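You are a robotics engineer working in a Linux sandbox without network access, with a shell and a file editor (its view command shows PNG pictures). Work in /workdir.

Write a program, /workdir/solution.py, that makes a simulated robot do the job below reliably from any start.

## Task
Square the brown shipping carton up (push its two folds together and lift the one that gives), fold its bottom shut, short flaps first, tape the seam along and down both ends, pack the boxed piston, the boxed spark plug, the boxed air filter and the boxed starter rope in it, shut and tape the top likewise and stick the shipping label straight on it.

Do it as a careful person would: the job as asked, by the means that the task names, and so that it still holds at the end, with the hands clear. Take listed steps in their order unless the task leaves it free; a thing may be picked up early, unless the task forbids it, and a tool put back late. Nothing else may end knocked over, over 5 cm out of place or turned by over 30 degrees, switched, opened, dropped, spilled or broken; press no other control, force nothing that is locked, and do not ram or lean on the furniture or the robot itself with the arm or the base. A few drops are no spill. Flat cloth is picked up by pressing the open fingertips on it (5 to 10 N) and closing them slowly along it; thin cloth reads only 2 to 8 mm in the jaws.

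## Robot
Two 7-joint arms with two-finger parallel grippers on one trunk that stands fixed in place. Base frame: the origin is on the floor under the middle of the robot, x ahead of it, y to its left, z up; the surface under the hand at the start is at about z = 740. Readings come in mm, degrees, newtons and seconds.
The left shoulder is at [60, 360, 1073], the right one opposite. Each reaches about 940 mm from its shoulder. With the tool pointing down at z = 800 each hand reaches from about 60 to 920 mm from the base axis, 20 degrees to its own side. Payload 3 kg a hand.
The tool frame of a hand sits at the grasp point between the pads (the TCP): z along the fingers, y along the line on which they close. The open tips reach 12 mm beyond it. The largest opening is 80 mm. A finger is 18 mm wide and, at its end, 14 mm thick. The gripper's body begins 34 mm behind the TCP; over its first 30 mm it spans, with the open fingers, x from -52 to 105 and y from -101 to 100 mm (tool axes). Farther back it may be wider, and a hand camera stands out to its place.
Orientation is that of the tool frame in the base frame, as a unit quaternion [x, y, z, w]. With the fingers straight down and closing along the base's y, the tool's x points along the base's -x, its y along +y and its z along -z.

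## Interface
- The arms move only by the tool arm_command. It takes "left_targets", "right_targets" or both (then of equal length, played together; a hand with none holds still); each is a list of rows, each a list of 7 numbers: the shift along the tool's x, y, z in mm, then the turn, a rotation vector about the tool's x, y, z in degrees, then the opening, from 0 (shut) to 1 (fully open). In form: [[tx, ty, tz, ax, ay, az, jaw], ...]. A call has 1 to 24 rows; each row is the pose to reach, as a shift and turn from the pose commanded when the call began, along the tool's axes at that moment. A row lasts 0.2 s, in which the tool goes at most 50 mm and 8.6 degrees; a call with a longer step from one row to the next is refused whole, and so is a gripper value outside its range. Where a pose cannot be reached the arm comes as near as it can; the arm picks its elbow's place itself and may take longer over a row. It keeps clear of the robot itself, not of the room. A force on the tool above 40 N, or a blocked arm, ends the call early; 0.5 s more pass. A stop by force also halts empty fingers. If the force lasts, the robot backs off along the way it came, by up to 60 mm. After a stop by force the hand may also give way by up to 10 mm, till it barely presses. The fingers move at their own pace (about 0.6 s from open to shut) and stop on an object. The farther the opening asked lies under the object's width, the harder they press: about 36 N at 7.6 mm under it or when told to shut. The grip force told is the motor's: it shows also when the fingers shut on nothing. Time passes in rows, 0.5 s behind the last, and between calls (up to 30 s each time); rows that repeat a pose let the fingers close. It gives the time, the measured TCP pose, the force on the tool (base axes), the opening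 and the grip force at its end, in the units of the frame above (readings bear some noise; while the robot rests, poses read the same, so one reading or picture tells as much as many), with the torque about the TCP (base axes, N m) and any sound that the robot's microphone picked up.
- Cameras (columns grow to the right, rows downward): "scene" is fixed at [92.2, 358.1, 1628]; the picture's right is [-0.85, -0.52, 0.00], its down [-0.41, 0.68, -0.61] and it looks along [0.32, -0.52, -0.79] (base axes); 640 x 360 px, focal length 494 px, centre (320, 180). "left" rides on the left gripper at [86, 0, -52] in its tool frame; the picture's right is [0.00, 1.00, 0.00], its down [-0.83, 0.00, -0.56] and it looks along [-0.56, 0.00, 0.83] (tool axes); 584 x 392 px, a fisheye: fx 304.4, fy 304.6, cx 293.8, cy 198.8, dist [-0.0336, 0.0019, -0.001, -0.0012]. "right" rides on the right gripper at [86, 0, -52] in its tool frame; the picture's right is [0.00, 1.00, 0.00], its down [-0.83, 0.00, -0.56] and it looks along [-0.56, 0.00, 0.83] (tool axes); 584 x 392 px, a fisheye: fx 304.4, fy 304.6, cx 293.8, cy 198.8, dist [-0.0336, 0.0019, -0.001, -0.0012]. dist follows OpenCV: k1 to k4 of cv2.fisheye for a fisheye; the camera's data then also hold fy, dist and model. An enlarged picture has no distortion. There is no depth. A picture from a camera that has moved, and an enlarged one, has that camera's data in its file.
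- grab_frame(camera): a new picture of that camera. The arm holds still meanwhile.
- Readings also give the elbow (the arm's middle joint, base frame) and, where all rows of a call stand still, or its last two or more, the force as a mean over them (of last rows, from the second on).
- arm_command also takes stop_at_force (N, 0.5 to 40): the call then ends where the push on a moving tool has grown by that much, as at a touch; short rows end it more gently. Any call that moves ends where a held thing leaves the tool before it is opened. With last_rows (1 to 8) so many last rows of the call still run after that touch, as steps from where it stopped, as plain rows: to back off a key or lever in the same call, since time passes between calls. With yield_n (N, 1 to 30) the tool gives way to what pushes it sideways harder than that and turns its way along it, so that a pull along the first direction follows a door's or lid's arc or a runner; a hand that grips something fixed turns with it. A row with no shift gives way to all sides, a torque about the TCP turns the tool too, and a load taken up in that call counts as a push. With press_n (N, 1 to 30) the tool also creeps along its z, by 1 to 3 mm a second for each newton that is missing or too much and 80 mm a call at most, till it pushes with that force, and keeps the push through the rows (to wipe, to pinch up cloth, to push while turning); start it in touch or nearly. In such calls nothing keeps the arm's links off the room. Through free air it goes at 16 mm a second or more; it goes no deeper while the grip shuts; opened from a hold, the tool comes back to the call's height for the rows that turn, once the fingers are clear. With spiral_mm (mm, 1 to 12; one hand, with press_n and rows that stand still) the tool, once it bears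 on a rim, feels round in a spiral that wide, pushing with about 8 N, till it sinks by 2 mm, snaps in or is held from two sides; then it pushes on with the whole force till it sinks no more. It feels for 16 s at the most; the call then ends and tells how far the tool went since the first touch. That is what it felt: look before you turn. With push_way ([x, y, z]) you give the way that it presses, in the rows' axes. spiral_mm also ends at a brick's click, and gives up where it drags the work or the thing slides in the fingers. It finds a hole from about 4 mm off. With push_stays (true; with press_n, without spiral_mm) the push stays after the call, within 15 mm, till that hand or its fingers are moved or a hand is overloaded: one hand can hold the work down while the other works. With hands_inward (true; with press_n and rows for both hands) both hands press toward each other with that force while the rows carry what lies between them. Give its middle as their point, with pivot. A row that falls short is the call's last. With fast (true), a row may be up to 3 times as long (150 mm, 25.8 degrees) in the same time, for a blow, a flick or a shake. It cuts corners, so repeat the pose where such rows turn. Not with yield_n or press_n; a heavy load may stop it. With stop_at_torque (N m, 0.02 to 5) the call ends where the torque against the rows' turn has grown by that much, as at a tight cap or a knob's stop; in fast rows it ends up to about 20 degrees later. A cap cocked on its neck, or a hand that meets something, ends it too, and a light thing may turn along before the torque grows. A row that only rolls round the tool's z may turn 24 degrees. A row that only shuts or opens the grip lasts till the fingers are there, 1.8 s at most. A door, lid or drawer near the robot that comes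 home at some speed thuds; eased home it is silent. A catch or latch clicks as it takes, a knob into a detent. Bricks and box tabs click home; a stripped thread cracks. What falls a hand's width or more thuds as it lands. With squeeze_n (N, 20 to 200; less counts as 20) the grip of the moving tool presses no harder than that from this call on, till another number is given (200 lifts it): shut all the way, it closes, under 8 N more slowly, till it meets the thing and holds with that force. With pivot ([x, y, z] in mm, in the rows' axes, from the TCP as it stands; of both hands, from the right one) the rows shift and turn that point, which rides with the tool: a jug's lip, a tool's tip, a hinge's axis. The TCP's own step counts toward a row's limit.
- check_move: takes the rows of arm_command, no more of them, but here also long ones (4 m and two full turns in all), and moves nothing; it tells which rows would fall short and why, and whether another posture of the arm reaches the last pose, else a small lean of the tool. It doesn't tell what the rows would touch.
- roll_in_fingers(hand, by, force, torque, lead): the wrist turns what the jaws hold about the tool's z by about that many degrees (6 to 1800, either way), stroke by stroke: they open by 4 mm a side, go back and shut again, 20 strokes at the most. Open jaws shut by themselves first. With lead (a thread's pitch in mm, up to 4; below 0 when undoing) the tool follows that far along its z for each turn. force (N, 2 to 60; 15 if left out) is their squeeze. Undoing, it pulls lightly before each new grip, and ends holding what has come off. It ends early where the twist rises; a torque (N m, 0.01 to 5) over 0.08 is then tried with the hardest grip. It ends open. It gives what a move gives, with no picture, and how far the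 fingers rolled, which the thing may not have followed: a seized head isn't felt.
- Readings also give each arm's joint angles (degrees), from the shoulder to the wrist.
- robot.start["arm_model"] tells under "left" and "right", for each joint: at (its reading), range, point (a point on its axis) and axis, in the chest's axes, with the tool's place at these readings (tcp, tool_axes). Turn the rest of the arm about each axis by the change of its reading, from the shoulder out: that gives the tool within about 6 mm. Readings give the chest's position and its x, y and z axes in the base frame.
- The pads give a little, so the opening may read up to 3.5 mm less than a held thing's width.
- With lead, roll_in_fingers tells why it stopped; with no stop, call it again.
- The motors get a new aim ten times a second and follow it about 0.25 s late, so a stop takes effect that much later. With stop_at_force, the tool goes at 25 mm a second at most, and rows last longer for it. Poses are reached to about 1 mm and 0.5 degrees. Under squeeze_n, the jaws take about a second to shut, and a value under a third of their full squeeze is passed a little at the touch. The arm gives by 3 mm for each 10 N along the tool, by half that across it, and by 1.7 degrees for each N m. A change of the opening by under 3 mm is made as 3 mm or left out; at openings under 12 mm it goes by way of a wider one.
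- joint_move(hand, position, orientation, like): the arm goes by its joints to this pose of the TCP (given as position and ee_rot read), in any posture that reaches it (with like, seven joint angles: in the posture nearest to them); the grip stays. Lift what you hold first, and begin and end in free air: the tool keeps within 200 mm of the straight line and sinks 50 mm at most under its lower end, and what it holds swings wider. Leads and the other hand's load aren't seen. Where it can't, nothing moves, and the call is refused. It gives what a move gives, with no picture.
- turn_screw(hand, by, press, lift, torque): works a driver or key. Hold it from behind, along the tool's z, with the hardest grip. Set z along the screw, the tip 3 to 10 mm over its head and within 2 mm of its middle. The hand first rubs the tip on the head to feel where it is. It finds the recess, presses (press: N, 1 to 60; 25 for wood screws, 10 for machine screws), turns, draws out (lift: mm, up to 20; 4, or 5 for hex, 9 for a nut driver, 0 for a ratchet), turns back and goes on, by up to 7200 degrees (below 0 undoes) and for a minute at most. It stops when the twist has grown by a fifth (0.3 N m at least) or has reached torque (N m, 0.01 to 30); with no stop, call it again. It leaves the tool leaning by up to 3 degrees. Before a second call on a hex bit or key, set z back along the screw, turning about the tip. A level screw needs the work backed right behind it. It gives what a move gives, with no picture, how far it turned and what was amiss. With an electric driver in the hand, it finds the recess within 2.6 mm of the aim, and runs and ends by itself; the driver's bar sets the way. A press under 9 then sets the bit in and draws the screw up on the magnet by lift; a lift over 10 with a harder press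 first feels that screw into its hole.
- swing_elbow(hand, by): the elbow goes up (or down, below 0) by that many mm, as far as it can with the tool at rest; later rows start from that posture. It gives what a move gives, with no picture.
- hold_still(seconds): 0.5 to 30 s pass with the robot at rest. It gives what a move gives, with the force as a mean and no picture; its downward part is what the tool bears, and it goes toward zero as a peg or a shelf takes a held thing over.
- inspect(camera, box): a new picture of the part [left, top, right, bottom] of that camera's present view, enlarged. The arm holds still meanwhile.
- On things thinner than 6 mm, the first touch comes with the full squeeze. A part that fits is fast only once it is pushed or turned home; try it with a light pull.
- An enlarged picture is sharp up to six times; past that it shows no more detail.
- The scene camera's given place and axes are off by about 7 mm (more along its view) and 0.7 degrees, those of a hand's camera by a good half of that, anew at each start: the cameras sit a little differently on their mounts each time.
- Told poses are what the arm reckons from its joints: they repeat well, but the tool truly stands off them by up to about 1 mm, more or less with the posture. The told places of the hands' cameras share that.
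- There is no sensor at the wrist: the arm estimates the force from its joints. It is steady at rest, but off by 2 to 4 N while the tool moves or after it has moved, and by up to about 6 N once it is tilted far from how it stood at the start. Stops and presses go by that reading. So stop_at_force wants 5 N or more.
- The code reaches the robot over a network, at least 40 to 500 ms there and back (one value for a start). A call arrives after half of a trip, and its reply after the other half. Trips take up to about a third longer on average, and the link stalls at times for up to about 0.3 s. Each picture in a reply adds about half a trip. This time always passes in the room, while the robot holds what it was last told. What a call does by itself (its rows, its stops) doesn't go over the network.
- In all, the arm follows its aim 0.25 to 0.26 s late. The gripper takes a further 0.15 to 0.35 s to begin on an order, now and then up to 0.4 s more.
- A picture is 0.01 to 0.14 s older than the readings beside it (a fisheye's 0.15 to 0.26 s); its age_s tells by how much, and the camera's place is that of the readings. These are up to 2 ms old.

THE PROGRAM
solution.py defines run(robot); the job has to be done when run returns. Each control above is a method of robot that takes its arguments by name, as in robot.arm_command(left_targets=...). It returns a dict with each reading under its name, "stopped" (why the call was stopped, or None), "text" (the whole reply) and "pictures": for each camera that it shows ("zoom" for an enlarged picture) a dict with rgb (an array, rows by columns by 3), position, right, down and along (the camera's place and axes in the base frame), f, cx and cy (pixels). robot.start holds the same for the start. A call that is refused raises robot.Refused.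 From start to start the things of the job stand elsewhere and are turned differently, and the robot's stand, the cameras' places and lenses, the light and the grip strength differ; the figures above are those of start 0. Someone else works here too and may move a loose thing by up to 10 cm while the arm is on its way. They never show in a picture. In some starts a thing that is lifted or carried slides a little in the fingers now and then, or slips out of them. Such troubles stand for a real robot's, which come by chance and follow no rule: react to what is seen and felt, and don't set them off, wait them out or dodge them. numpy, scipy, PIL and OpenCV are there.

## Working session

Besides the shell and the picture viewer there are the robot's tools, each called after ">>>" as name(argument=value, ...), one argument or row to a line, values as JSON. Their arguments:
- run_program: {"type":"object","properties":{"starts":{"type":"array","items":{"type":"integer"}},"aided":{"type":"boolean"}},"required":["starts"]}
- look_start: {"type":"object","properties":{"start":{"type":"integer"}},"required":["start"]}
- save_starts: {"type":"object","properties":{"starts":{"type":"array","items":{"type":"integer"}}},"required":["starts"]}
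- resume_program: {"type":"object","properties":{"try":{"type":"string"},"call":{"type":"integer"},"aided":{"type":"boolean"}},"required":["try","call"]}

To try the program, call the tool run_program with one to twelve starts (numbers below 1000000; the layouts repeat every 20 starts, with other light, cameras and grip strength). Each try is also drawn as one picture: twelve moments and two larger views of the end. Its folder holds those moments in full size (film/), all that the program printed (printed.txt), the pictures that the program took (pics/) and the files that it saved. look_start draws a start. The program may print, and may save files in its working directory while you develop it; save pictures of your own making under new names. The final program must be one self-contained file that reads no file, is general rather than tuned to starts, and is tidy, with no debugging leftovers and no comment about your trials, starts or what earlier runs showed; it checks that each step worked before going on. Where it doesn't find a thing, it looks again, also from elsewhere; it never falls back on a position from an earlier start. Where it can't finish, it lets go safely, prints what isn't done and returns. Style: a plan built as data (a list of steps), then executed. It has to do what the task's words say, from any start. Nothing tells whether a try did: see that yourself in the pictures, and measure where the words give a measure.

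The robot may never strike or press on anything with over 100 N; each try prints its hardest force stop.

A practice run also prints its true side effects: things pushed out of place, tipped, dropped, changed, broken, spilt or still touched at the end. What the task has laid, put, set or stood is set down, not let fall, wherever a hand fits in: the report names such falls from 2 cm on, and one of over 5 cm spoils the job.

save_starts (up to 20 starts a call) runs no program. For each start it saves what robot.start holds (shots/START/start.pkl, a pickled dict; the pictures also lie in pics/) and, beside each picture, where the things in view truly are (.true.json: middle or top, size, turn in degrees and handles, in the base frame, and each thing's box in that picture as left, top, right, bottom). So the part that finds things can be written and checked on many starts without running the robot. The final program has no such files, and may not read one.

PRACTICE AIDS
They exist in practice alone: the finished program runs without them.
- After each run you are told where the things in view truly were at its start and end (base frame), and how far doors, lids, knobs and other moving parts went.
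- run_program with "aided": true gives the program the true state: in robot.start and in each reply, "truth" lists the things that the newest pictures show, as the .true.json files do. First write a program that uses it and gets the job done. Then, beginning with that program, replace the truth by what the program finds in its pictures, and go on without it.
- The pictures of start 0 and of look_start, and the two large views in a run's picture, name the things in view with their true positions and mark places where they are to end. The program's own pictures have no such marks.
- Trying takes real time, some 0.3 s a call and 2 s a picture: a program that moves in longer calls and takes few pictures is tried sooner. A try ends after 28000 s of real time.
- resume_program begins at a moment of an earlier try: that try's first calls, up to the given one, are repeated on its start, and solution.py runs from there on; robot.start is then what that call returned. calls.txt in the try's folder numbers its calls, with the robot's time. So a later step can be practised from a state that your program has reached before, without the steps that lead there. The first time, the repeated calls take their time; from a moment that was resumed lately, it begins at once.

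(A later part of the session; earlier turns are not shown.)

```bash
cd /workdir && cat src/core.py
```

```text
"""Erects a shipping carton, packs it, tapes it shut and labels it. Lengths in mm, angles in degrees."""
from collections import namedtuple
from functools import partial
from itertools import combinations, product, zip_longest

import cv2
import numpy as np
from scipy.optimize import differential_evolution, least_squares
from scipy.spatial.distance import cdist
from scipy.spatial.transform import Rotation

# ---------------------------------------------------------------- geometry

X, Y, Z = np.eye(3)
SIDES = ('left', 'right')
TABLE = 740.0
TIP, TIP_X, TIP_Y = 12.4, 8.7, 13.5     # a fingertip's reach past the TCP, half width and thickness


class Trouble(Exception):
    """Something did not go as planned."""


def require(condition, complaint):
    if not condition:
        raise Trouble(complaint)


def vec(*values):
    return np.array(values, float)


def unit(v):
    return v / np.linalg.norm(v)


def sin(angle):
    return np.sin(np.radians(angle))


def cos(angle):
    return np.cos(np.radians(angle))


def heading(yaw):
    return vec(cos(yaw), sin(yaw), 0)


def yaw_of(v):
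    return np.degrees(np.arctan2(v[1], v[0]))


def wrap(angle, period=360):
    return (angle + period / 2) % period - period / 2


def level(p, z):
    return vec(p[0], p[1], z)


def turn(axis, angle):
    return Rotation.from_rotvec(unit(axis) * np.radians(angle)).as_matrix()


def tool_axes(along, camera):
    """Orientation with the fingers along one direction and the camera's side toward another."""
    z = unit(along)
    x = unit(camera - z * (camera @ z))
    return np.column_stack([x, np.cross(z, x), z])


class Pose(namedtuple('Pose', 'p R jaw')):
    """Place, orientation and opening of a hand."""

    def by(self, shift):
        return self._replace(p=self.p + shift)

    def at(self, z):
        return self._replace(p=level(self.p, z))

    def opened(self, jaw):
        return self._replace(jaw=jaw)

    def gap(self, other):
        return np.linalg.norm(other.p - self.p), np.degrees(Rotation.from_matrix(self.R.T @ other.R).magnitude())

    def toward(self, other, steps):
        twist = Rotation.from_matrix(self.R.T @ other.R).as_rotvec()
        return [Pose(self.p + k * (other.p - self.p), self.R @ Rotation.from_rotvec(k * twist).as_matrix(), other.jaw)
                for k in np.arange(1, steps + 1) / steps]


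class Thing(namedtuple('Thing', 'c yaw size lean', defaults=[0])):
    """A box: its middle, the heading of its length, its size, and how far it leans about that length."""

    @property
    def axes(self):
        return turn(Z, self.yaw) @ turn(X, self.lean)

    def part(self, offset, size):
        return Thing(self.c + self.axes @ offset, self.yaw, size)

    def points(self):
        return self.c + grid(*[(-side / 2, side / 2, int(side / 25 + 2)) for side in self.size]) @ self.axes.T

    def distances(self, points):
        """How far the points are from the box, below 0 for those inside."""
        beyond = abs((points - self.c) @ self.axes) - self.size / 2
        return np.linalg.norm(np.maximum(beyond, 0), axis=-1) + np.minimum(beyond.max(-1), 0)


def clearance(things, points):
    return min(thing.distances(points).min() for thing in things)


def grid(*spans):
    return np.stack(np.meshgrid(*[np.linspace(*span) for span in spans]), -1).reshape(-1, len(spans))


def hand_points(pose):
    """Points on the parts of a hand that come near things: fingers, body, the block and the camera."""
    fingers = [grid((-TIP_X, TIP_X, 3), (k * pose.jaw / 2, k * (pose.jaw / 2 + TIP_Y), 2), (-30, TIP, 4)) for k in (-1, 1)]
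    parts = [grid((-20, 20, 3), (-100, 100, 21), (-100, -35, 3)), grid((-52, -28, 2), (-16, 16, 3), (-82, -46, 2)),
             grid((78, 100, 2), (-13, 13, 2), (-48, -48, 1)), grid((115, 115, 1), (-13, 13, 2), (-90, -64, 2))]
    return pose.p + np.vstack(fingers + parts) @ pose.R.T


def steps_between(a, b, mm, degrees):
    length, angle = a.gap(b)
    return int(np.ceil(max(1, length / mm, angle / degrees)))


def on_wall(point, normal, back, tilt, jaw):
    """Both fingertips set edge-on against a wall, the hand coming from `back` and leaning off the wall by tilt."""
    R = tool_axes(-back * cos(tilt) - normal * sin(tilt), normal * cos(tilt) - back * sin(tilt))
    return Pose(point - R @ vec(TIP_X * np.clip((tilt - 90) / 5, -1, 1), 0, TIP), R, jaw)


# ---------------------------------------------------------------- the things of the job

LENGTH, WIDTH, WALL, FLAP, BOARD = 240.0, 170.0, 102.0, 85.0, 3.5       # the carton, between its hinges
ON_FLAPS, UPRIGHT = TABLE + FLAP + WALL / 2, TABLE + 1 + WALL / 2       # heights of its walls' middle
BOXES = {'piston': (vec(52, 52, 56), 353, .08), 'spark plug': (vec(86, 26, 26), 281, .25),      # size, hue, least strength of that hue
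         'air filter': (vec(80, 54, 34), 135, .12), 'starter rope': (vec(75, 50, 30), 214, .08)}
LABEL, FEEDER, LEAFLET = vec(76, 114, 0), vec(120, 118, 75), vec(420, 4, 296)
HUB, ROLLER, HANDLE_WIDTH = vec(73, 28.5, 0), vec(177, -32, 0), 21.0      # of the tape gun, from the place where it is gripped


class Carton(namedtuple('Carton', 'c yaw skew flaps', defaults=[0, ()])):
    """The middle of the carton's walls, the heading of its length (toward the right hand), how far it is out of square,
    and the angles of those upper flaps that have been folded: right short, left short, near long, far long."""

    @property
    def along(self):
        return heading(self.yaw)

    @property
    def across(self):
        return heading(self.yaw + 90)

    @property
    def top(self):
        return self.c + (WALL / 2 + BOARD) * Z

    @property
    def box(self):
        """The room that it takes with its flaps standing."""
        return Thing(level(self.c, TABLE + (WALL + FLAP) / 2), self.yaw, vec(LENGTH + 2 * BOARD, WIDTH + 2 * BOARD, WALL + FLAP))

    def outward(self, point):
        """The way off the end wall for a point beyond it, else nothing."""
        along = (point - self.c) @ self.along
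        return self.along * np.sign(along) * (abs(along) > LENGTH / 2)


# ---------------------------------------------------------------- arms

HIGH = 1130.0                           # a hand at this height clears all that is on the table
SHOULDER = {'left': vec(60, 360, 1073), 'right': vec(60, -360, 1073)}
PARKED = {'left': Pose(vec(430, 300, HIGH), tool_axes(-Z, -X), 80), 'right': Pose(vec(430, -520, HIGH), tool_axes(-Z, -X), 80)}
HAND_RODS = [(vec(0, 0, -245), vec(0, 0, -125), 50, 3), (vec(0, -72, -68), vec(0, 72, -68), 34, 4), (vec(-40, 0, -64), vec(96, 0, -64), 24, 3)]


def at_ease(side, point, z):
    """The nearest point at this height that the arm reaches with ease."""
    reach = level(point - SHOULDER[side], 0)
    return level(SHOULDER[side] + unit(reach) * np.clip(np.linalg.norm(reach), 380, 570 - .6 * max(0, z - 1150)), z)


class Arm:
    """Kinematics of one arm for many postures at once; foretells how it follows a path."""

    def __init__(self, start, side):
        model, chest = start['arm_model'][side], vec(*start['chest position'])
        self.at = vec(*model['at'])
        self.low, self.high = np.array(model['range'], float).T
        self.points = np.array(model['point']) + chest
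        self.axes = np.array([unit(vec(*axis)) for axis in model['axis']])
        self.tcp, self.R = vec(*model['tcp']) + chest, np.array(model['tool_axes']).T
        self.forearm = (self.points[4] - self.points[3]) @ self.axes[4]
        self.load = []                  # rods (from, to, radius, balls) of what the hand carries, in its frame
        self.obstacles = []             # tall things on the table

    def forward(self, Q):
        R, shift, points, axes = np.tile(np.eye(3), (len(Q), 1, 1)), 0, [], []
        for i in range(7):
            points.append(R @ self.points[i] + shift)
            axes.append(R @ self.axes[i])
            R = R @ Rotation.from_rotvec(np.radians(Q[:, i:i + 1] - self.at[i]) * self.axes[i]).as_matrix()
            shift = points[-1] - R @ self.points[i]
        return R @ self.tcp + shift, R @ self.R, np.stack(points, 1), np.stack(axes, 1)

    def step(self, Q, pose, damping=1e-5):
        p, R, points, axes = self.forward(Q)
        error = np.c_[(pose.p - p) / 1000, Rotation.from_matrix(pose.R @ R.transpose(0, 2, 1)).as_rotvec()]
        J = np.concatenate([np.cross(axes, p[:, None] - points) / 1000, axes], 2)
        change = np.degrees(J @ np.linalg.solve(J.transpose(0, 2, 1) @ J + damping * np.eye(6), error[..., None]))[..., 0]
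        size = abs(change).max(1)
        return Q + change * np.minimum(1, 25 / (size + 1e-9))[:, None], size

    def balls(self, Q):
        """The links and the load as balls: (posture, ball, [x, y, z, radius])."""
        p, R, points, axes = self.forward(Q)
        rods = [(points[:, 1], points[:, 2], 68, 5), (points[:, 3] - 40 * axes[:, 3], points[:, 3] + 40 * axes[:, 3], 60, 2),
                (points[:, 4] - self.forearm * axes[:, 4], points[:, 4], 60, 7),
                (points[:, 4] - 45 * axes[:, 5], points[:, 4] + 45 * axes[:, 5], 55, 2)]
        rods += [(p + R @ a, p + R @ b, radius, n) for a, b, radius, n in HAND_RODS + self.load]
        return np.stack([np.c_[a + k * (b - a), np.full(len(Q), radius)] for a, b, radius, n in rods for k in np.linspace(0, 1, n)], 1)

    def comfort(self, Q, other):
        """Margin to joint ends, wrist singularity, table, side wall, mast, obstacles and the other arm's balls."""
        balls = self.balls(Q)
        centres, radii = balls[..., :3], balls[0, :, 3]
        elbow, wrist = centres[:, 5:7].mean(1), centres[:, 14:16]
        margins = [np.minimum(Q - self.low, self.high - Q).min(1), Q[:, 5] - 3, (elbow[:, 2] - 1020) / 4,
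                   (480 - elbow[:, 1]) / 3, (wrist[..., 2].min(1) - 820) / 2,
                   (np.hypot(centres[..., 0], centres[..., 1]) - radii - 60).min(1) / 3]
        margins += [(thing.distances(centres) - radii).min(1) / 2 + 8 for thing in self.obstacles]
        if other is not None:
            apart = cdist(centres.reshape(-1, 3), other[:, :3]).reshape(len(Q), len(radii), -1) - radii[:, None] - other[:, 3]
            margins.append(apart.min((1, 2)) / 2)
        return np.min(margins, 0)

    def follow(self, Q, path, others):
        """Postures at the path's poses, with the least and the mean comfort on the way."""
        trace, margins = [Q], [self.comfort(Q, others[0])]
        for a, b, before, after in zip(path, path[1:], others, others[1:]):
            n = steps_between(a, b, 25, 6)
            for k, pose in enumerate(a.toward(b, n), 1):
                Q, size = self.step(Q, pose)
                Q, rest = self.step(Q, pose)
                other = None if before is None or after is None else before + (after - before) * k / n
                margins.append(np.min([self.comfort(Q, other), 45 - 1.2 * size, 40 - 10 * rest], 0))
            trace.append(Q)
        return np.stack(trace, 1), np.min(margins, 0), np.mean(margins, 0)

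    def best_posture(self, path, now, others):
        Q = np.random.default_rng(0).uniform([-70, -20, -70, 70, -130, 10, -190], [70, 50, 70, 160, 130, 150, 100], (120, 7))
        for i in range(30):
            Q, size = self.step(Q, path[0], 1e-2 if i < 15 else 1e-5)
            Q = np.clip(Q, self.low, self.high)
        Q = Q[size < .1]
        if not len(Q):
            return None, -99
        traces, least, mean = self.follow(Q, path, others)
        best = np.argmax(np.minimum(least, 22) + .05 * mean - .015 * abs(Q[:, 2]) - .015 * abs(Q - now).max(1))
        return traces[best], least[best]


class Hands:
    """Moves the hands along poses given in the base frame."""

    def __init__(self, robot):
        self.robot, self.reply, self.heard = robot, robot.start, []
        self.arms = {side: Arm(robot.start, side) for side in SIDES}
        self.aim = {side: self.pose(side) for side in SIDES}

    def pose(self, side):
        R = Rotation.from_quat(self.reply[side + '_ee_rot']).as_matrix()
        return Pose(vec(*self.reply[side + '_position']), R, self.reply[side + '_gripper_width'])

    def force(self, side):
        return vec(*self.reply[side + '_wrist_force'])

    def wrench(self, side):
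        return np.array([self.reply[side + '_wrist_force'], self.reply[side + '_torque']])

    def joints(self, side):
        return vec(*self.reply[side + '_joint angles'])

    def adopt(self, side):
        self.aim[side] = self.pose(side).opened(self.aim[side].jaw)

    def trim(self, *sides):
        """In free air: takes up the small drift between where the hands were sent and where they are."""
        for side in sides:
            self.aim[side] = self.aim[side]._replace(p=self.pose(side).p)

    def move(self, speed=45, spin=8, touch=None, loose=False, **paths):
        """Plays the hands' paths together, at most `speed` mm and `spin` degrees a row.

        With `touch` (N) the move ends at a contact and tells so. With `loose` it goes on where
        something leaves the fingers. Any other stop is Trouble.
        """
        sides = list(paths)
        rows, last = [], [self.aim[side] for side in sides]
        for poses in zip(*paths.values()):
            n = max(steps_between(a, b, speed, spin) for a, b in zip(last, poses))
            rows += zip(*(a.toward(b, n) for a, b in zip(last, poses)))
            last = poses
        while rows:
            starts = [self.aim[side] for side in sides]
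            n = next((i for i, row in enumerate(rows[:24]) if any(a.gap(b)[1] > 150 for a, b in zip(starts, row))), 24)
            call, rows = rows[:n], rows[n:]
            args = {'stop_at_force': touch} if touch else {}
            for side, start, poses in zip(sides, starts, zip(*call)):
                args[side + '_targets'] = [np.r_[start.R.T @ (q.p - start.p), Rotation.from_matrix(start.R.T @ q.R).as_rotvec(degrees=True),
                                                 np.clip(q.jaw / 80, 0, 1)].tolist() for q in poses]
                self.aim[side] = poses[-1]
            self.reply = self.robot.arm_command(**args)
            self.heard += [line for line in self.reply['text'].splitlines() if 'heard' in line]
            why = self.reply['stopped'] or ('out of reach' if 'out of reach' in self.reply['text'] else None)
            if why:
                for side in sides:
                    self.adopt(side)
                if touch and 'as much as was asked' in why:
                    return True
                if not (loose and 'left the tool' in why):
                    raise Trouble(why)
                rest = [call[-1]] + rows
                return self.move(speed, spin, touch, loose, **dict(zip(sides, zip(*rest))))
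        return False

    def go(self, side, *path, **options):
        return self.move(**{side: path}, **options)

    def both(self, *pairs, **options):
        return self.move(**dict(zip(SIDES, zip(*pairs))), **options)

    def shift(self, side, by, **options):
        return self.go(side, self.aim[side].by(by), **options)

    def set_jaw(self, side, jaw, rows=4):
        self.go(side, *[self.aim[side].opened(jaw)] * rows, loose=True)

    def swing(self, side, pose, posture):
        """Goes to the pose by the joints; tells whether the arm found a way."""
        try:
            self.reply = self.robot.joint_move(hand=side, position=pose.p.tolist(), like=posture.tolist(),
                                               orientation=Rotation.from_matrix(pose.R).as_quat().tolist())
        except self.robot.Refused:
            return False
        self.aim[side] = pose.opened(self.aim[side].jaw)
        if self.reply['stopped']:
            self.adopt(side)
            raise Trouble(self.reply['stopped'])
        return True

    def ready(self, side, path, partner=None):
        """Brings a raised hand to the path's first pose, in a posture from which the arm can follow the rest.

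        `partner` gives the other arm's postures along the path, if that moves too. Returns this arm's.
        """
        other = SIDES[side == 'left']
        arm, now = self.arms[side], self.joints(side)
        standing = self.arms[other].balls(self.joints(other)[None])[0]
        others = [standing] * len(path) if partner is None else list(self.arms[other].balls(partner))
        traces, least, _ = arm.follow(now[None], [self.aim[side], *path], [standing, *others])
        trace, direct = traces[0, 1:], least[0]
        if direct < 14:
            better, margin = arm.best_posture(path, now, others)
            if max(direct, margin) < 0:
                raise Trouble(f'the {side} arm has no posture for this')
            if margin > direct + 3:
                if self.swing(side, path[0], better[0]):
                    trace = better
                elif direct < 3:
                    if not (self.swing(side, PARKED[side], arm.at) and self.swing(side, path[0], better[0])):
                        raise Trouble(f'the {side} arm finds no way there')
                    trace = better
        if abs(self.aim[side].jaw - path[0].jaw) > 1 or max(self.aim[side].gap(path[0])) > 2:
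            self.go(side, path[0])
        return trace
```

```bash
cd /workdir && sed -n 1,420p src/skills.py
```

```text
# ---------------------------------------------------------------- poses of the hands

CARRY = 1060.0                          # a box carried at this height clears the standing flaps
SQUARE_YAW = 266.0                      # the flat carton's heading at which both arms squeeze best
LEG = 48.0                              # how far the tape runs down an end wall
LABEL_OFFSET = -43.0                    # from the seam to the label's middle
GUN_GRIP = tool_axes(vec(sin(22), 0, -cos(22)), X)
GUN_RODS = [(vec(-105, 0, 0), vec(0, 0, 0), 16, 4), (vec(40, 5, 0), vec(170, -25, 0), 26, 5), (vec(48, 48, 0), vec(95, 48, 0), 28, 2)]
PARTS = {'tape gun': [(vec(-52, 0, 0), vec(130, 22, 28)), (vec(150, -15, 0), vec(80, 60, 52)), (HUB, vec(108, 56, 52)), (HUB, vec(56, 108, 52))],
         'label': [(-FEEDER[2] / 2 * Z, LABEL + FEEDER[2] * Z), (vec(0, 26, -FEEDER[2] / 2), FEEDER)]}
RISING = [(2, 0, 3, 22, 12, 0), (7, 0, 3, 22, 12, 0), (12, 0, 3, 18, 12, 0), (20, 8, 3, 12, 14, 0), (30, 20, 3, 10, 18, 0),
          (45, 48, 3, 8, 24, 0), (60, 85, 14, 6, 30, 0), (75, 120, 28, 4, 38, 0), (84, 135, 34, 2, 44, 3), (90, 135, 34, 0, 46, 6)]


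def way_up(side, pose):
    """Out of a wall's way: up, then on up to where the arm is at ease while the hand rights itself."""
    lean = level(-pose.R[:, 2], 0)
    righted = Rotation.align_vectors([-Z], [pose.R[:, 2]])[0].as_matrix() @ pose.R
    return [pose.by(60 * Z + 25 * lean), Pose(at_ease(side, pose.p + 90 * lean, HIGH), righted, pose.jaw)]


def on_folds(fold, along, angle, slide, left_tilt, squeeze, right_tilt, press):
    """The hands on the two folds of the lying tube, opened to this angle and slid along from where its low fold was."""
    low, inset = fold + slide * along, squeeze / 2 - BOARD * sin(angle)
    left = on_wall(low + inset * along + (2 * TIP_X * sin(left_tilt) - .5) * Z, -along, Z, left_tilt, 36)
    high = low + (LENGTH - inset + WIDTH * cos(angle)) * along + (WIDTH * sin(angle) + BOARD - press) * Z
    right = on_wall(high, along, Z, -right_tilt, 36)
    return left, right.by(8.4 * right.R[:, 2])


class Clasp(namedtuple('Clasp', 'back up lead jaw')):
    """Both hands on the end walls: the fingers lie `back` and `up` from the walls' middle, and the hands are rolled by `lead`."""

    def poses(self, c, yaw, roll, tilt, squeeze=12):
        along = heading(yaw)
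        middle = c + turn(along, -roll) @ (self.back * heading(yaw + 90) + self.up * Z)
        return [on_wall(middle + k * (LENGTH / 2 + BOARD - squeeze / 2) * along, k * along, turn(along, -roll - self.lead) @ Z, tilt, self.jaw)
                for k in (-1, 1)]


STANDING_UP, TURNING_OVER = Clasp(-28, 35, 10, 14), Clasp(0, -22, 0, 36)


class Flap(namedtuple('Flap', 'hinge inward R')):
    """A point of a flap's hinge, the way it folds, and how the hand is turned that works on it."""

    @classmethod
    def of(cls, carton, index):
        k, R = (1, -1, -1, 1)[index], tool_axes(-Z, -carton.across)
        if index > 1:
            return cls(carton.c + k * WIDTH / 2 * carton.across + WALL / 2 * Z, -k * carton.across, R)
        hinge = carton.c + k * LENGTH / 2 * carton.along + 23 * heading(carton.yaw + 90 + carton.skew) + (WALL / 2 - 4) * Z
        return cls(hinge, -k * carton.along, R)

    def point(self, angle, reach, off):
        return self.hinge + reach * (Z * cos(angle) + self.inward * sin(angle)) + off * (Z * sin(angle) - self.inward * cos(angle))

    def on_edge(self, angle, lift=0):
        edge = self.point(angle, FLAP, BOARD / 2) + BOARD / 2 * sin(angle) * Z
        return Pose(edge - 7 * self.inward * sin(angle) ** 8 + (TIP + lift) * Z, self.R, 0)

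    def leading(self, angle, reach=48, off=0):
        return Pose(self.point(angle, reach, BOARD + off) - self.inward * (28 + TIP_Y * np.clip((95 - angle) / 10, 0, 1)) + TIP * Z, self.R, 56)

    def pinched(self, jaw):
        return Pose(self.hinge + self.inward * (jaw / 2 - BOARD) + (TIP - 41) * Z, self.R, jaw)


def rolling(carton, along, height, lean=0):
    """The right hand's pose for the roller's axis that far along the seam and over it; lean tips the handle ahead."""
    nose, trail = -(Z * cos(lean) + carton.along * sin(lean)), Z * sin(lean) - carton.along * cos(lean)
    axes = np.column_stack([nose, trail, np.cross(nose, trail)])
    return Pose(carton.top + along * carton.along + height * Z - axes @ ROLLER, axes @ GUN_GRIP, 0)


def pressing(point, back, jaw):
    """The edges of both fingertips on a level face, the hand leaning toward `back`."""
    R = tool_axes(-Z * cos(25) - back * sin(25), back)
    return Pose(point - R @ vec(TIP_X, 0, TIP), R, jaw)


def straddling(carton, angle, lift=0, reach=74):
    """One finger on each long flap, near its edge, where the flaps stand at this angle."""
    apart = WIDTH / 2 - reach * sin(angle - 6) + BOARD * cos(angle)
    height = reach * cos(angle) + BOARD * (sin(angle) - 1) + lift
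    point = carton.top + 75 * carton.along - 3 * cos(angle) * carton.across + height * Z
    return pressing(point, heading(carton.yaw - 148), min(80, 2 * apart / cos(32)))


def beside_seam(carton, lift):
    return pressing(carton.top + 15 * carton.along - 64 * carton.across + lift * Z, -carton.across, 30)


def pinching(bend, forward, tilt, jaw=0, back=0):
    """The left hand on the label's end, which rises by tilt from where it bends."""
    R = tool_axes(forward * cos(tilt) - Z * sin(tilt), np.cross(forward, Z))
    tips = bend - (22 + back) * R[:, 2]
    R = turn(Z * cos(tilt) + forward * sin(tilt), 20) @ R
    return Pose(tips - TIP * R[:, 2], R, jaw)


Grip = namedtuple('Grip', 'merit pose width hang')


def grips(box, obstacles):
    """The grips across a box that clear its neighbours, rolled if need be; the box then hangs that far below the TCP."""
    for quarter, roll in product(range(4), (0, -6, 6, -12, 12, -17, 17)):
        length, width = box.size[[quarter % 2, 1 - quarter % 2]]
        toward, jaw = heading(box.yaw + 90 * quarter), width + 22
        point = box.c + np.clip(49 - length / 2, 0, length / 2 - 11) * toward
        height = max(box.size[2] - 6, 29, TIP + 5 + (jaw / 2 + TIP_Y) * abs(sin(roll)))
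        pose = Pose(level(point, TABLE + height), turn(toward, roll) @ tool_axes(-Z, toward), jaw)
        room = clearance(obstacles, hand_points(pose))
        if jaw < 84 and room > 6:
            yield Grip(min(room, 20) / 4 - abs(roll) / 4, pose, width, height - width / 2 * abs(sin(roll)))


def way_down(grip):
    """The left hand's way to a grip, from where the arm is at ease."""
    return [Pose(at_ease('left', grip.p, HIGH), tool_axes(-Z, level(grip.R[:, 0], 0)), grip.jaw), grip.by(120 * Z), grip]


# ---------------------------------------------------------------- the job

class Job:
    """The steps of the job and their checks; each raises Trouble if it finds something amiss."""

    def __init__(self, robot):
        self.hands = Hands(robot)
        self.eyes = Eyes(robot, self.hands)
        self.edge = self.berth = None
        self.carton = Carton(vec(500, -180, TABLE), 280)
        self.things = {}                # what lies on the table, by name
        self.rests = {}                 # for a hand that holds something: the pose in which it took it
        self.stacks = {-1: 0, 1: 0}     # heights of the near and the far stack in the carton
        self.sight = (None, None)       # the finder and the hands' state of the last look at the carton

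    # ------------------------------------------------------------ small moves and looks

    def lift(self, side):
        self.hands.go(side, self.hands.aim[side].at(max(HIGH, self.hands.aim[side].p[2])), speed=35, loose=side not in self.rests)

    def park(self, side):
        if max(self.hands.aim[side].gap(PARKED[side])) > 5:
            self.hands.ready(side, [PARKED[side]])

    def approach(self, pairs):
        """Brings both hands to just above the first of these pairs of poses, ready to follow them."""
        self.park('left')
        left, right = ([*way_up(side, path[0])[::-1], *path, *way_up(side, path[-1])] for side, path in zip(SIDES, zip(*pairs)))
        self.hands.ready('left', left, self.hands.ready('right', right))
        self.hands.both((left[1], right[1]), speed=35)

    def withdraw(self, *sides):
        self.hands.move(speed=30, loose=True, **{side: way_up(side, self.hands.aim[side]) for side in sides})

    def grasp(self, side, grip, name, finder, width):
        """Hovers over the grip, sees that the thing is still there, and takes it."""
        hands, thing = self.hands, self.things[name]
        hands.go(side, grip.by(70 * Z), speed=35)
        hands.trim(side)
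        seen = finder([self.eyes.view(side)], thing, 20)
        require(seen and np.linalg.norm(seen.c - thing.c) < 12 and abs(seen.yaw - thing.yaw) < 8, f'the {name} is no longer where it was')
        hands.go(side, grip.by(30 * Z), speed=15)
        require(not hands.go(side, grip, touch=8), f'something is in the way to the {name}')
        hands.set_jaw(side, 0, 6)
        self.rests[side] = grip
        hands.shift(side, 20 * Z, speed=6)
        require(abs(hands.pose(side).jaw - width) < 6, f'the {name} is not in the hand')

    def put_back(self, side):
        """Sets what the hand holds down where it took it."""
        hands, rest = self.hands, self.rests[side]
        hands.ready(side, [rest.opened(0).at(max(HIGH, hands.aim[side].p[2])), rest.opened(0)])
        hands.go(side, rest.opened(0).by(35 * Z), speed=25)
        hands.go(side, rest.opened(0).by(-3 * Z), touch=6)
        hands.set_jaw(side, rest.jaw)
        self.release(side)
        hands.shift(side, 40 * Z, speed=12, loose=True)
        self.lift(side)

    def release(self, side):
        self.rests.pop(side, None)
        self.hands.arms[side].load = []

    def let_go(self):
        """Backs both hands out of whatever they were at, and puts back what they hold."""
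        hands = self.hands
        for side in SIDES[::-1]:
            try:
                pose = hands.aim[side]
                if side in self.rests and hands.pose(side).jaw < 10:
                    self.release(side)
                if pose.p[2] < HIGH - 5:
                    outward = self.carton.outward(pose.p)
                    jaw = pose.jaw if side in self.rests else min(80, pose.jaw + 20)
                    hands.go(side, *[pose.opened(jaw)] * 3, pose.opened(jaw).by(20 * outward + 10 * Z), speed=8, loose=True)
                    hands.go(side, hands.aim[side].at(max(1000, pose.p[2] + 30)), speed=15, loose=True)
                    self.withdraw(side)
            except Trouble as trouble:
                print(f'The {side} hand is hindered: {trouble}.')
        for side in list(self.rests):
            try:
                self.put_back(side)
            except Trouble as trouble:
                print(f'The {side} hand cannot put down what it holds: {trouble}.')

    def see_carton(self, finder, z=TABLE):
        if self.sight[0] is not finder or self.sight[1] is not self.hands.reply:
            self.park('left')
            self.carton = self.eyes.find('carton', 'right', finder, self.carton._replace(c=level(self.carton.c, z)), height=1300)
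            self.sight = (finder, self.hands.reply)
        return self.carton

    def see(self, name, side, finder):
        self.park(SIDES[side == 'left'])
        self.things[name] = self.eyes.find(name, side, finder, self.things[name])
        return self.things[name]

    def clutter(self, but=None):
        return [part for name, thing in self.things.items() if name != but
                for part in ([thing.part(*part) for part in PARTS[name]] if name in PARTS else [thing])]

    # ------------------------------------------------------------ surveying

    def survey(self):
        """Finds the table's edge and everything on the table."""
        eyes = self.eyes
        right, left = eyes.scan('right'), eyes.scan('left')
        edge = self.edge = find_table_edge([right[2], left[2]])
        searches = [('carton', 'right', right[2:3], find_tube, Carton(vec(edge + 170, -180, TABLE), 280), 240),
                    ('tape gun', 'right', right[3:], find_gun, Thing(vec(edge + 180, -500, TABLE + 29), 0, np.zeros(3)), 150),
                    ('label', 'left', left[2:], find_label, Thing(vec(edge + 330, 170, TABLE + FEEDER[2]), 270, LABEL), 300)]
        searches += [(name, 'left', left[::2], partial(find_box, name), Thing(vec(edge + 230, 170, TABLE), 0, size), 300)
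                     for name, (size, *_) in BOXES.items()]
        searches += [('leaflet', 'right', right[:3], find_leaflet, Thing(vec(edge + 510, -220, TABLE + 133), 270, LEAFLET, -27), 240)]
        for name, side, views, finder, guess, reach in searches:
            self.park(SIDES[side == 'left'])
            self.things[name] = finder(views, guess, reach) or eyes.find(name, side, finder, guess, reach)
        self.carton = self.things.pop('carton')
        for arm in self.hands.arms.values():
            arm.obstacles = [self.things['leaflet']]

    def check_found(self):
        require(self.things.keys() == {*BOXES, *PARTS, 'leaflet'}, 'not all things are found')

    def choose_berth(self):
        """Where the carton is worked on: within easy reach, and with room for the hands at both its ends."""
        x, y, yaw = (np.interp(self.edge, (230, 330, 430), values) for values in ((448, 498, 532), (-200, -200, -180), (249, 241, 236)))
        easiest, clutter = Carton(vec(x, y, UPRIGHT), yaw), self.clutter()

        def merit(place):
            hands = [hand_points(pose) for pose in TURNING_OVER.poses(place.c, place.yaw, 180, 118, -36)]
            room = min(clearance(clutter, np.vstack(hands)), clearance(clutter, place.box.points()) - 20)
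            return min(room, 15) - np.linalg.norm(place.c - easiest.c) / 10

        self.berth = max((easiest._replace(c=easiest.c + vec(x, y, 0)) for x in (-15, 0, 15) for y in range(-45, 76, 15)), key=merit)

    # ------------------------------------------------------------ squaring

    def room_for_squaring(self, flat):
        """The nearest place for the flat carton where the hands fit beside both folds."""
        points = np.vstack([thing.points() for thing in self.clutter()])
        points = points[points[:, 2] < TABLE + 140]
        hand_spaces = [(vec(-225, 0, 50), vec(40, 70, 100)), (vec(220, 0, 50), vec(30, 70, 100)), (vec(210, 0, 90), vec(20, 200, 100)),
                       (vec(-225, 0, 90), vec(40, 210, 100)), (vec(-270, 0, 90), vec(140, 40, 100))]
        untouched = min(10, flat.distances(points).min())

        def merit(goal):
            room = min(goal.part(*space).distances(points).min() for space in hand_spaces)
            way = [Thing(flat.c + k * (goal.c - flat.c), flat.yaw + k * (goal.yaw - flat.yaw), flat.size) for k in (.25, .5, .75, 1)]
            rubbing = max(untouched - min(step.distances(points).min() for step in way), self.edge + 90 - goal.c[0], 0)
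            moved = np.linalg.norm(goal.c - flat.c) + 2 * abs(goal.yaw - flat.yaw)
            cramped = max(0, abs(goal.yaw - SQUARE_YAW) - (goal.c[0] - 320) / 20) + max(0, abs(goal.c[0] - 530) - 90) / 4
            return min(room, 12) - 3 * rubbing - .04 * moved - 4 * (moved > 0) - 2 * cramped

        return max((Thing(flat.c + vec(x, y, 0), yaw, flat.size) for x in range(-90, 76, 15) for y in range(-75, 76, 15)
                    for yaw in (flat.yaw, *(SQUARE_YAW + np.arange(-12, 13, 6)))), key=merit)

    def make_room(self):
        """Slides the flat carton under the fingertips to where it can be squared."""
        hands, tube = self.hands, self.see_carton(find_tube)
        flat = Thing(level(tube.c, TABLE + 5), tube.yaw, vec(LENGTH + WIDTH, WALL + 2 * FLAP, 10))
        goal = self.room_for_squaring(flat)
        if tube.skew > -80 or np.allclose([*goal.c, goal.yaw], [*flat.c, flat.yaw]):
            return

        def pair(k, height):
            c, along = flat.c + k * (goal.c - flat.c), heading(flat.yaw + k * (goal.yaw - flat.yaw))
            return [Pose(level(c + off * along, TABLE + height + TIP), tool_axes(-Z, np.sign(off) * along), 36) for off in (-95, 135)]

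        self.approach([pair(k, 10) for k in (0, .5, 1)])
        hands.both(pair(0, 40), speed=20)
        hands.both(pair(0, 16), speed=8)
        hands.both(pair(0, 5), speed=2)
        self.carton = tube._replace(c=goal.c, yaw=goal.yaw)
        hands.both(*[pair(k, 5) for k in np.linspace(.2, 1, 5)], speed=6, spin=2)
        hands.both(pair(1, 20), speed=5)
        self.withdraw(*SIDES)

    def square_up(self):
        """Squeezes the folds together, lifts the one that gives and bends the tube past square, so that it stays."""
        self.make_room()
        hands, tube = self.hands, self.see_carton(find_tube)
        along, angle = tube.along, min(90 + tube.skew, 80)
        stages = [[np.interp(angle, *np.array(RISING).T[[0, i]]) for i in range(6)]] + [stage for stage in RISING if stage[0] > angle + 1]
        pair = partial(on_folds, level(tube.c - ((LENGTH + WIDTH * cos(angle)) / 2 + stages[0][1]) * along, TABLE + BOARD), along)
        wide, rising = pair(*stages[0][:3], -20, *stages[0][4:]), [pair(*stage) for stage in stages]

        def leaning(*angles, press=0):
            return [pair(angle, 135, 0, 0, 46, press)[1] for angle in angles]

        self.approach([wide, *rising])
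        hands.both([pose.by(30 * Z) for pose in wide], speed=15)
        hands.both([pose.by(12 * Z) for pose in wide], speed=6)
        hands.both(wide, speed=4)
        hands.both(rising[0], speed=3)
        hands.both(rising[1], speed=2)
        self.carton = tube._replace(c=tube.c + 45 * along)
        hands.both(*rising[2:], speed=5, spin=2)
        hands.shift('left', -20 * along + 20 * Z, speed=5)
        hands.go('left', hands.aim['left'].by(-50 * along + 80 * Z), way_up('left', hands.aim['left'].by(-150 * along))[1], speed=30)
        hands.go('right', *leaning(100, 110, 120, 128, press=6), speed=6)
        hands.go('right', *leaning(138, press=6), touch=10)
        hands.go('right', *leaning(125, 112, 100), speed=8)
        hands.shift('right', 25 * along + 35 * Z, speed=6)
        hands.shift('right', 40 * along + 30 * Z, speed=15)
        self.withdraw('right')

    def check_square(self):
        require(abs(self.see_carton(find_tube).skew) < 20, 'the carton does not stay square')

    # ------------------------------------------------------------ carrying the carton

    def transport(self, clasp, stages):
        """Clasps the carton by its end walls, carries it through the stages (middle, yaw, roll, hands' tilt) and lets go."""
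        hands = self.hands
        pairs = [clasp.poses(*stage) for stage in stages]
        wide, free = clasp.poses(*stages[0], -36), clasp.poses(*stages[-1], -36)
        self.approach([wide, *pairs, free])
        hands.both(wide, speed=15)
        unloaded = hands.force('left') - hands.force('right')
        hands.both(pairs[0], speed=4)
        require((unloaded - hands.force('left') + hands.force('right')) @ heading(stages[0][1]) > 10, 'the carton is not between the hands')
        hands.both(*pairs[1:-1], speed=14, spin=5)
        self.carton = Carton(*stages[-1][:2])
        hands.both(pairs[-1], speed=4)
        hands.both(free, speed=6)
        self.withdraw(*SIDES)

    def stand_up(self):
        """Stands the tube on its top flaps at the berth."""
        self.choose_berth()
        tube, goal, yaw = self.see_carton(find_tube), level(self.berth.c, ON_FLAPS), self.berth.yaw
        self.transport(STANDING_UP, [(tube.c + lift * Z, tube.yaw, 0, 45) for lift in (0, 70)] + [
            (goal + lift * Z, yaw, roll, tilt) for lift, roll, tilt in ((55, 25, 55), (55, 60, 70), (35, 90, 82), (10, 90, 82), (-1, 90, 82))])

    def turn_upright(self):
        """Rolls the carton over, onto its taped bottom."""
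        self.choose_berth()
        carton, goal, yaw = self.see_carton(find_shut_carton, ON_FLAPS), self.berth.c, self.berth.yaw
        self.transport(TURNING_OVER, [(carton.c + lift * Z, carton.yaw, 0, 47) for lift in (0, 40)]
                       + [(level(goal, ON_FLAPS + 55), yaw, roll, 55 + roll / 3) for roll in range(0, 181, 30)]
                       + [(goal + lift * Z, yaw, 180, 118) for lift in (10, -1)])

    def check_standing(self, z):
        self.see_carton(find_carton, z)

    # ------------------------------------------------------------ flaps

    def tip_flap(self, flap, angle, final):
        """Sets the shut fingertips on the edge of a flap that stands at this angle, and leads it inward along its arc."""
        hands, on_edge = self.hands, flap.on_edge
        hands.go('right', on_edge(angle, 25), speed=35)
        hands.trim('right')
        hands.go('right', on_edge(angle, 5), speed=8)
        require(hands.go('right', on_edge(angle, -7), touch=5) or angle > 10, 'the fingers missed the edge of a flap')
        felt = np.clip(hands.aim['right'].p[2] - on_edge(angle).p[2], -3, 3)
        hands.go('right', *[on_edge(at, felt + lift) for at, lift in ((0, -4), (5, -5), (10, -5), (20, -3.5), (30, -1)) if at >= angle], speed=5)
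        hands.go('right', *[on_edge(at) for at in np.linspace(40, final, 5)], speed=8)
        hands.go('right', *[on_edge(at, 5) for at in (70, 55, 40)], on_edge(40, 45), speed=18)

    def crease_flap(self, flap):
        """Leads a half folded short flap into the carton and pinches it against its wall, so that it springs back to level."""
        hands, first, opened = self.hands, flap.leading(35, off=8), flap.pinched(56).by(-4 * flap.inward)
        hands.go('right', first.at(hands.aim['right'].p[2]), first, speed=20)
        hands.go('right', *[flap.leading(angle) for angle in (45, 60, 75, 85, 95, 110, 125)], flap.leading(138, 50), speed=7, loose=True)
        hands.go('right', *[flap.pinched(jaw) for jaw in (40, 40, 30, 30, 23, 23, 23)], speed=6, loose=True)
        hands.go('right', *[opened] * 3, opened.by(45 * Z), speed=12, loose=True)
        hands.shift('right', 110 * Z, speed=30)

    def fold(self, z, index):
        carton = self.see_carton(find_carton, z)
        flap, angle = Flap.of(carton, index), (*carton.flaps, 0)[index]
        self.carton = carton._replace(flaps=(*carton.flaps[:index], 60))
        first, last = flap.on_edge(angle) if angle < 30 else flap.leading(35), flap.pinched(40) if index < 2 else flap.on_edge(90)
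        self.hands.ready('right', [first.at(HIGH), first, flap.on_edge(80), last, last.at(HIGH)])
        if angle < 30:
            self.tip_flap(flap, angle, 80 if index < 2 else 91)
        if index < 2:
            self.crease_flap(flap)
        self.lift('right')

    def check_folded(self, z, index):
        angle = (*self.see_carton(find_carton, z).flaps, 0)[index]
        require(angle > (70 if index < 2 else 30), f'the flap stands at {angle:.0f} degrees')

    # ------------------------------------------------------------ packing

    def see_boxes(self, name):
        """Looks at this box and its neighbours; returns what is around it."""
        self.see(name, 'left', partial(find_box, name))
        for other in BOXES.keys() & self.things.keys() - {name}:
            self.things[other] = find_box(other, [self.eyes.views['left']], self.things[other], 20) or self.things[other]
        return [*self.clutter(but=name), self.carton.box]

    def draw_clear(self, name, obstacles):
        """Drags a box under the shut fingertips to where the hand has room to take it."""
        hands, box = self.hands, self.things[name]
```

```bash
cd /workdir && sed -n 420,640p src/skills.py; cat src/plan.py
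```

```text
        def merit(way):
            goal = box._replace(c=box.c + way)
            free = min(clearance(obstacles, box.points() + k * way) for k in (.3, .6, 1))
            best = max((grip.merit for grip in grips(goal, obstacles)), default=-9)
            return best - max(0, 8 - free, self.edge + 60 - goal.c[0]) - np.linalg.norm(way) / 25

        way = max((length * heading(yaw) for length in (25, 45, 70) for yaw in range(0, 360, 30)), key=merit)
        tops = [Pose(box.c + (box.size[2] / 2 + TIP) * Z, tool_axes(-Z, heading(yaw)), 0) for yaw in range(90, 271, 15)]
        top = max(tops, key=lambda pose: min(20, *(clearance(obstacles, hand_points(pose.by(k * way))) for k in (0, 1))))
        hands.ready('left', [*way_down(top), top.by(way)])
        hands.go('left', top.by(120 * Z), top.by(20 * Z), speed=30)
        require(hands.go('left', top.by(-8 * Z), touch=6), f'the fingers missed the {name}')
        self.things[name] = box._replace(c=box.c + way)
        hands.shift('left', way - 2 * Z, speed=5)
        hands.shift('left', 25 * Z, speed=8)
        self.lift('left')

    def best_grip(self, name, obstacles, final):
        """The grip on a box with most room around the hand, most ease for the arm and least turning to the final pose."""
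        options = [grip._replace(merit=grip.merit - grip.pose.gap(final)[1] / 200) for grip in grips(self.things[name], obstacles)]
        require(options, 'there is no room for the hand')
        best = Grip(-np.inf, None, 0, 0)
        for grip in sorted(options, key=lambda grip: -grip.merit):
            if grip.merit > best.merit:
                ease = self.hands.arms['left'].best_posture(way_down(grip.pose), self.hands.joints('left'), [None] * 3)[1]
                best = max(best, grip._replace(merit=grip.merit - max(0, 8 - ease)), key=lambda grip: grip.merit)
        return best

    def pack(self, name):
        """Sets a box on the lower of two stacks in the carton's middle, where the short flaps pass them."""
        hands, carton = self.hands, self.see_carton(find_carton, UPRIGHT)
        obstacles = self.see_boxes(name)
        if not any(grips(self.things[name], obstacles)):
            self.draw_clear(name, obstacles)
            obstacles = self.see_boxes(name)
        side = min(self.stacks, key=self.stacks.get)
        floor = Pose(level(carton.c + 28 * side * carton.across, TABLE + BOARD + self.stacks[side]), tool_axes(-Z, -side * carton.across), 0)
        _, grip, width, hang = self.best_grip(name, obstacles, floor)
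        way, place = way_down(grip), floor.by(hang * Z)
        hands.ready('left', way)
        hands.go('left', way[1], speed=35)
        self.grasp('left', grip, name, partial(find_box, name), width)
        hands.go('left', way[1].opened(0), way[0].opened(0).at(CARRY), speed=25)
        hands.ready('left', [place.at(CARRY), place])
        hands.go('left', place.by(175 * Z), speed=20)
        hands.trim('left')
        hands.go('left', place.by(110 * Z), speed=8)
        hands.go('left', place.by(35 * Z), speed=12)
        hands.go('left', place.at(max(place.p[2] - 3, TABLE + 35)), touch=6)
        require(abs(hands.pose('left').jaw - width) < 6, f'the {name} is no longer in the hand')
        hands.set_jaw('left', width + 18)
        self.release('left')
        self.stacks[side] += self.things.pop(name).size[2]
        hands.shift('left', 30 * Z, speed=8)
        hands.go('left', hands.aim['left'].at(CARRY), speed=20)
        self.lift('left')

    def check_packed(self, name):
        self.see_carton(find_carton, UPRIGHT)
        require(name not in self.things, f'the {name} is not in the carton')

    # ------------------------------------------------------------ taping

    def take_gun(self):
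        hands, gun = self.hands, self.see('tape gun', 'right', find_gun)
        grip = Pose(gun.c, gun.axes @ GUN_GRIP, 46)
        hands.ready('right', [grip.at(HIGH), grip])
        self.grasp('right', grip, 'tape gun', find_gun, HANDLE_WIDTH)
        hands.arms['right'].load = [(a @ GUN_GRIP, b @ GUN_GRIP, radius, n) for a, b, radius, n in GUN_RODS]
        hands.shift('right', 40 * Z, speed=12)
        hands.go('right', hands.aim['right'].at(HIGH + 80), speed=25)

    def hold_shut(self, carton):
        """Brings the gun to the seam's first end and presses the long flaps down with the left hand."""
        hands, roller, near = self.hands, partial(rolling, carton), -carton.across
        route = [roller(-135, 135).by(160 * near), roller(-175, 50).by(110 * near), roller(-160, -60), roller(-135, 12), roller(-100, 12),
                 roller(0, 12, 10), roller(112, 12, 10), roller(112, 12, 63), roller(135, -66, 63), roller(140, -66, 34), roller(200, 60, 25)]
        postures = hands.ready('right', route)
        hands.go('right', *route[1:3], speed=20)
        above, shut, aside = straddling(carton, 35, 25), straddling(carton, 90), beside_seam(carton, 0)
        hands.ready('left', [above.by(200 * near + 60 * Z), above, shut, shut, aside, aside], postures[[2, 2, 2, 4, 4, 5]])
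        hands.go('left', above, speed=30)
        hands.trim('left')
        hands.go('left', *[straddling(carton, angle) for angle in (35, *range(42, 91, 6))], speed=4)
        hands.go('left', shut.by(-14 * Z), speed=2)
        require(hands.pose('left').p[2] < shut.p[2] + 4, 'the long flaps do not lie flat')

    def bear(self, pose, normal, force, unloaded):
        """Eases the roller onto a face till it bears on it with this force; returns the shift that took."""
        hands, arm = self.hands, pose.R @ GUN_GRIP.T @ ROLLER / 1000
        compliance, weights = .25 + 18 * np.sum(np.cross(arm, normal) ** 2), vec(1, 18)[:, None]
        wrenches = np.array([(weights * [axis, np.cross(arm, axis)]).ravel() for axis in np.eye(3)]).T
        shift = 0
        for _ in range(12):
            hands.go('right', pose.by(-shift * normal), speed=3)
            missing = force - normal @ np.linalg.lstsq(wrenches, (weights * (hands.wrench('right') - unloaded)).ravel())[0]
            if abs(missing) < force / 5:
                return -shift * normal
            shift += np.clip(missing * compliance, -3, 3)
        raise Trouble('the roller does not meet the carton')

    def roll_tape(self, carton):
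        """Rolls the tape up the first end, along the seam and down the other end, and cuts it."""
        hands, roller, along = self.hands, partial(rolling, carton), carton.along
        hands.go('right', roller(-150, -LEG), speed=10)
        hands.trim('right')
        unloaded = hands.wrench('right')
        off = self.bear(roller(-142, -LEG), -along, 3.5, unloaded)
        hands.go('right', *[roller(*at).by(off) for at in ((-138, -LEG), (-134, -LEG), (-134, -LEG), (-134, -4), (-132, 2), (-131, 7))], speed=4)
        hands.go('right', roller(-116, 9), speed=4)
        off = self.bear(roller(-100, 9), Z, 9, unloaded)
        hands.go('left', straddling(carton, 90, 25), beside_seam(carton, 25), beside_seam(carton, 6), speed=15, spin=6)
        hands.go('left', beside_seam(carton, -14), speed=2)
        hands.go('right', roller(-40, 9, 10).by(off), roller(112, 9, 10).by(off), speed=8)
        hands.go('right', *[roller(112, 9 - lean / 40, lean).by(off) for lean in (25, 40, 52, 63)], speed=8, spin=2.5)
        hands.go('right', *[roller(*at, 63).by(off) for at in ((124, 7), (134, 5), (143, -1), (147, -19), (143, -19))], speed=4)
        hands.trim('right')
        unloaded = hands.wrench('right')
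        off = self.bear(roller(139, -19, 63), along, 6, unloaded)
        off += self.bear(roller(139, -34, 63).by(off), along, 6, unloaded)
        hands.go('right', roller(139, -LEG, 63).by(off), speed=4)
        hands.heard.clear()
        for lean in (50, 44, 41, 38, 35, 32):
            hands.go('right', roller(128 + max(12, 26 * cos(lean) - 11 * sin(lean)), -LEG, lean).by(off), speed=3, spin=2)
            if any('snap' in sound for sound in hands.heard):
                break
        hands.go('right', roller(165, -LEG, lean), speed=5)
        hands.go('right', roller(200, 60, 25), speed=15)

    def tape(self, z):
        carton = self.see_carton(find_carton, z)
        self.take_gun()
        self.hold_shut(carton)
        self.roll_tape(carton)
        self.withdraw('left')
        self.park('left')
        self.put_back('right')

    def check_taped(self, z):
        """Sees that the flaps stay shut, and that the tape runs along the seam and down both ends."""
        views = {}
        for side, k in (('right', 1), ('left', -1)):
            end = self.carton.top + k * LENGTH / 2 * self.carton.along
            views[k] = self.eyes.look(side, at_ease(side, end + k * 250 * self.carton.along, HIGH + 20), end)
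        carton = self.see_carton(find_shut_carton, z)
        views[0] = self.eyes.views['right']
        shown = taped_parts(views, carton)

    # ------------------------------------------------------------ label

    def lay_label(self):
        """Peels the label off its feeder and lays it on the near long flap, far end first."""
        hands, carton = self.hands, self.see_carton(find_shut_carton, UPRIGHT)
        label = self.see('label', 'left', find_label)
        forward = heading(label.yaw + 90)
        pinch = pinching(label.c - 19 * forward, forward, 35, 56)
        before, off = pinch.by(-50 * forward), pinch.opened(0).by(200 * Z - 30 * forward)
        hands.ready('left', [before.by(200 * Z), before, pinch, off])
        hands.go('left', before, speed=25)
        hands.trim('left')
        hands.go('left', pinch, speed=8)
        hands.set_jaw('left', 0, 6)
        hands.go('left', pinch.opened(0).by(35 * Z - 15 * forward), speed=4, loose=True)
        hands.go('left', off, speed=20, loose=True)
        far_end = carton.top + LABEL_OFFSET * carton.across + LABEL[1] / 2 * carton.along

        def laying(slope, tilt, lift=0, jaw=0, back=0):
            return pinching(far_end + LABEL[1] * 2 / 3 * (Z * sin(slope) - carton.along * cos(slope)) + lift * Z, carton.along, tilt, jaw, back)

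        hands.ready('left', [laying(47, 35, 90), laying(47, 35), laying(0, 58), laying(0, 58, 120)])
        hands.go('left', laying(47, 35, 10), speed=10, loose=True)
        hands.trim('left')
        hands.go('left', laying(47, 35, -1), laying(35, 41), laying(25, 47), laying(12, 54), laying(0, 58, 2.5), speed=4, loose=True)
        hands.set_jaw('left', 16)
        hands.go('left', laying(0, 58, 2.5, 16, 30), speed=3, loose=True)
        hands.go('left', laying(0, 58, 120, 16, 30), speed=20)
        self.withdraw('left')

    def label_on_carton(self):
        carton = self.see_carton(find_shut_carton, UPRIGHT)
        label = find_label([self.eyes.views['right']], Thing(carton.top + LABEL_OFFSET * carton.across, carton.yaw + 90, LABEL), 35)
        require(label, 'the label is not on the carton')
        return label

    def press_label(self):
        hands, label = self.hands, self.label_on_carton()
        spots = [Pose(label.c + off * label.axes[:, 1] + TIP * Z, tool_axes(-Z, self.carton.along), 24) for off in (-38, 0, 38)]
        hands.ready('right', [spots[0].at(HIGH), *spots])
        for spot in spots:
            hands.go('right', spot.by(12 * Z), speed=30)
            require(hands.go('right', spot.by(-12 * Z), touch=10), 'the fingers do not meet the label')
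            hands.go('right', *[hands.aim['right']] * 3, spot.by(12 * Z), speed=8)
        self.lift('right')

    def check_label(self):
        slant = wrap(self.label_on_carton().yaw - self.carton.yaw - 90)
        require(abs(slant) < 6, f'the label is {abs(slant):.0f} degrees askew')

    def clear_hands(self):
        for side in SIDES:
            self.park(side)

    def check_clear(self):
        require(all(self.hands.pose(side).p[2] > HIGH - 20 for side in SIDES), 'a hand is not clear')


# ---------------------------------------------------------------- the plan

Step = namedtuple('Step', 'name action check')
ATTEMPTS = 3


def shutting(end, z):
    flaps = ('first short', 'second short', 'first long', 'second long')
    return [Step(f'fold the {flap} {end} flap', partial(Job.fold, z=z, index=index), partial(Job.check_folded, z=z, index=index))
            for index, flap in enumerate(flaps)] + [Step(f'tape the {end}', partial(Job.tape, z=z), partial(Job.check_taped, z=z))]


PLAN = [
    Step('find the things', Job.survey, Job.check_found),
    Step('square the carton up', Job.square_up, Job.check_square),
    Step('stand the carton bottom up', Job.stand_up, partial(Job.check_standing, z=ON_FLAPS)),
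    *shutting('bottom', ON_FLAPS),
    Step('turn the carton upright', Job.turn_upright, partial(Job.check_standing, z=UPRIGHT)),
    *[Step(f'pack the {name}', partial(Job.pack, name=name), partial(Job.check_packed, name=name)) for name in BOXES],
    *shutting('top', UPRIGHT),
    Step('lay the label on', Job.lay_label, Job.label_on_carton),
    Step('press the label down', Job.press_label, Job.check_label),
    Step('clear the hands', Job.clear_hands, Job.check_clear),
]


def succeeds(job, name, deed):
    try:
        deed(job)
    except (Trouble, job.hands.robot.Refused) as trouble:
        print(f'Trying to {name}: {trouble}.')
        job.let_go()
        return False
    return True


def carry_out(job, step):
    """Tries the step till its check passes."""
    for _ in range(ATTEMPTS):
        succeeds(job, step.name, step.action)
        if succeeds(job, step.name, step.check):
            return True
    return False


def run(robot):
    job = Job(robot)
    for done, step in enumerate(PLAN):
        if not carry_out(job, step):
            print('Not done: ' + '; '.join(step.name for step in PLAN[done:]) + '.')
            return
    print('The carton is packed, taped and labelled.')
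```

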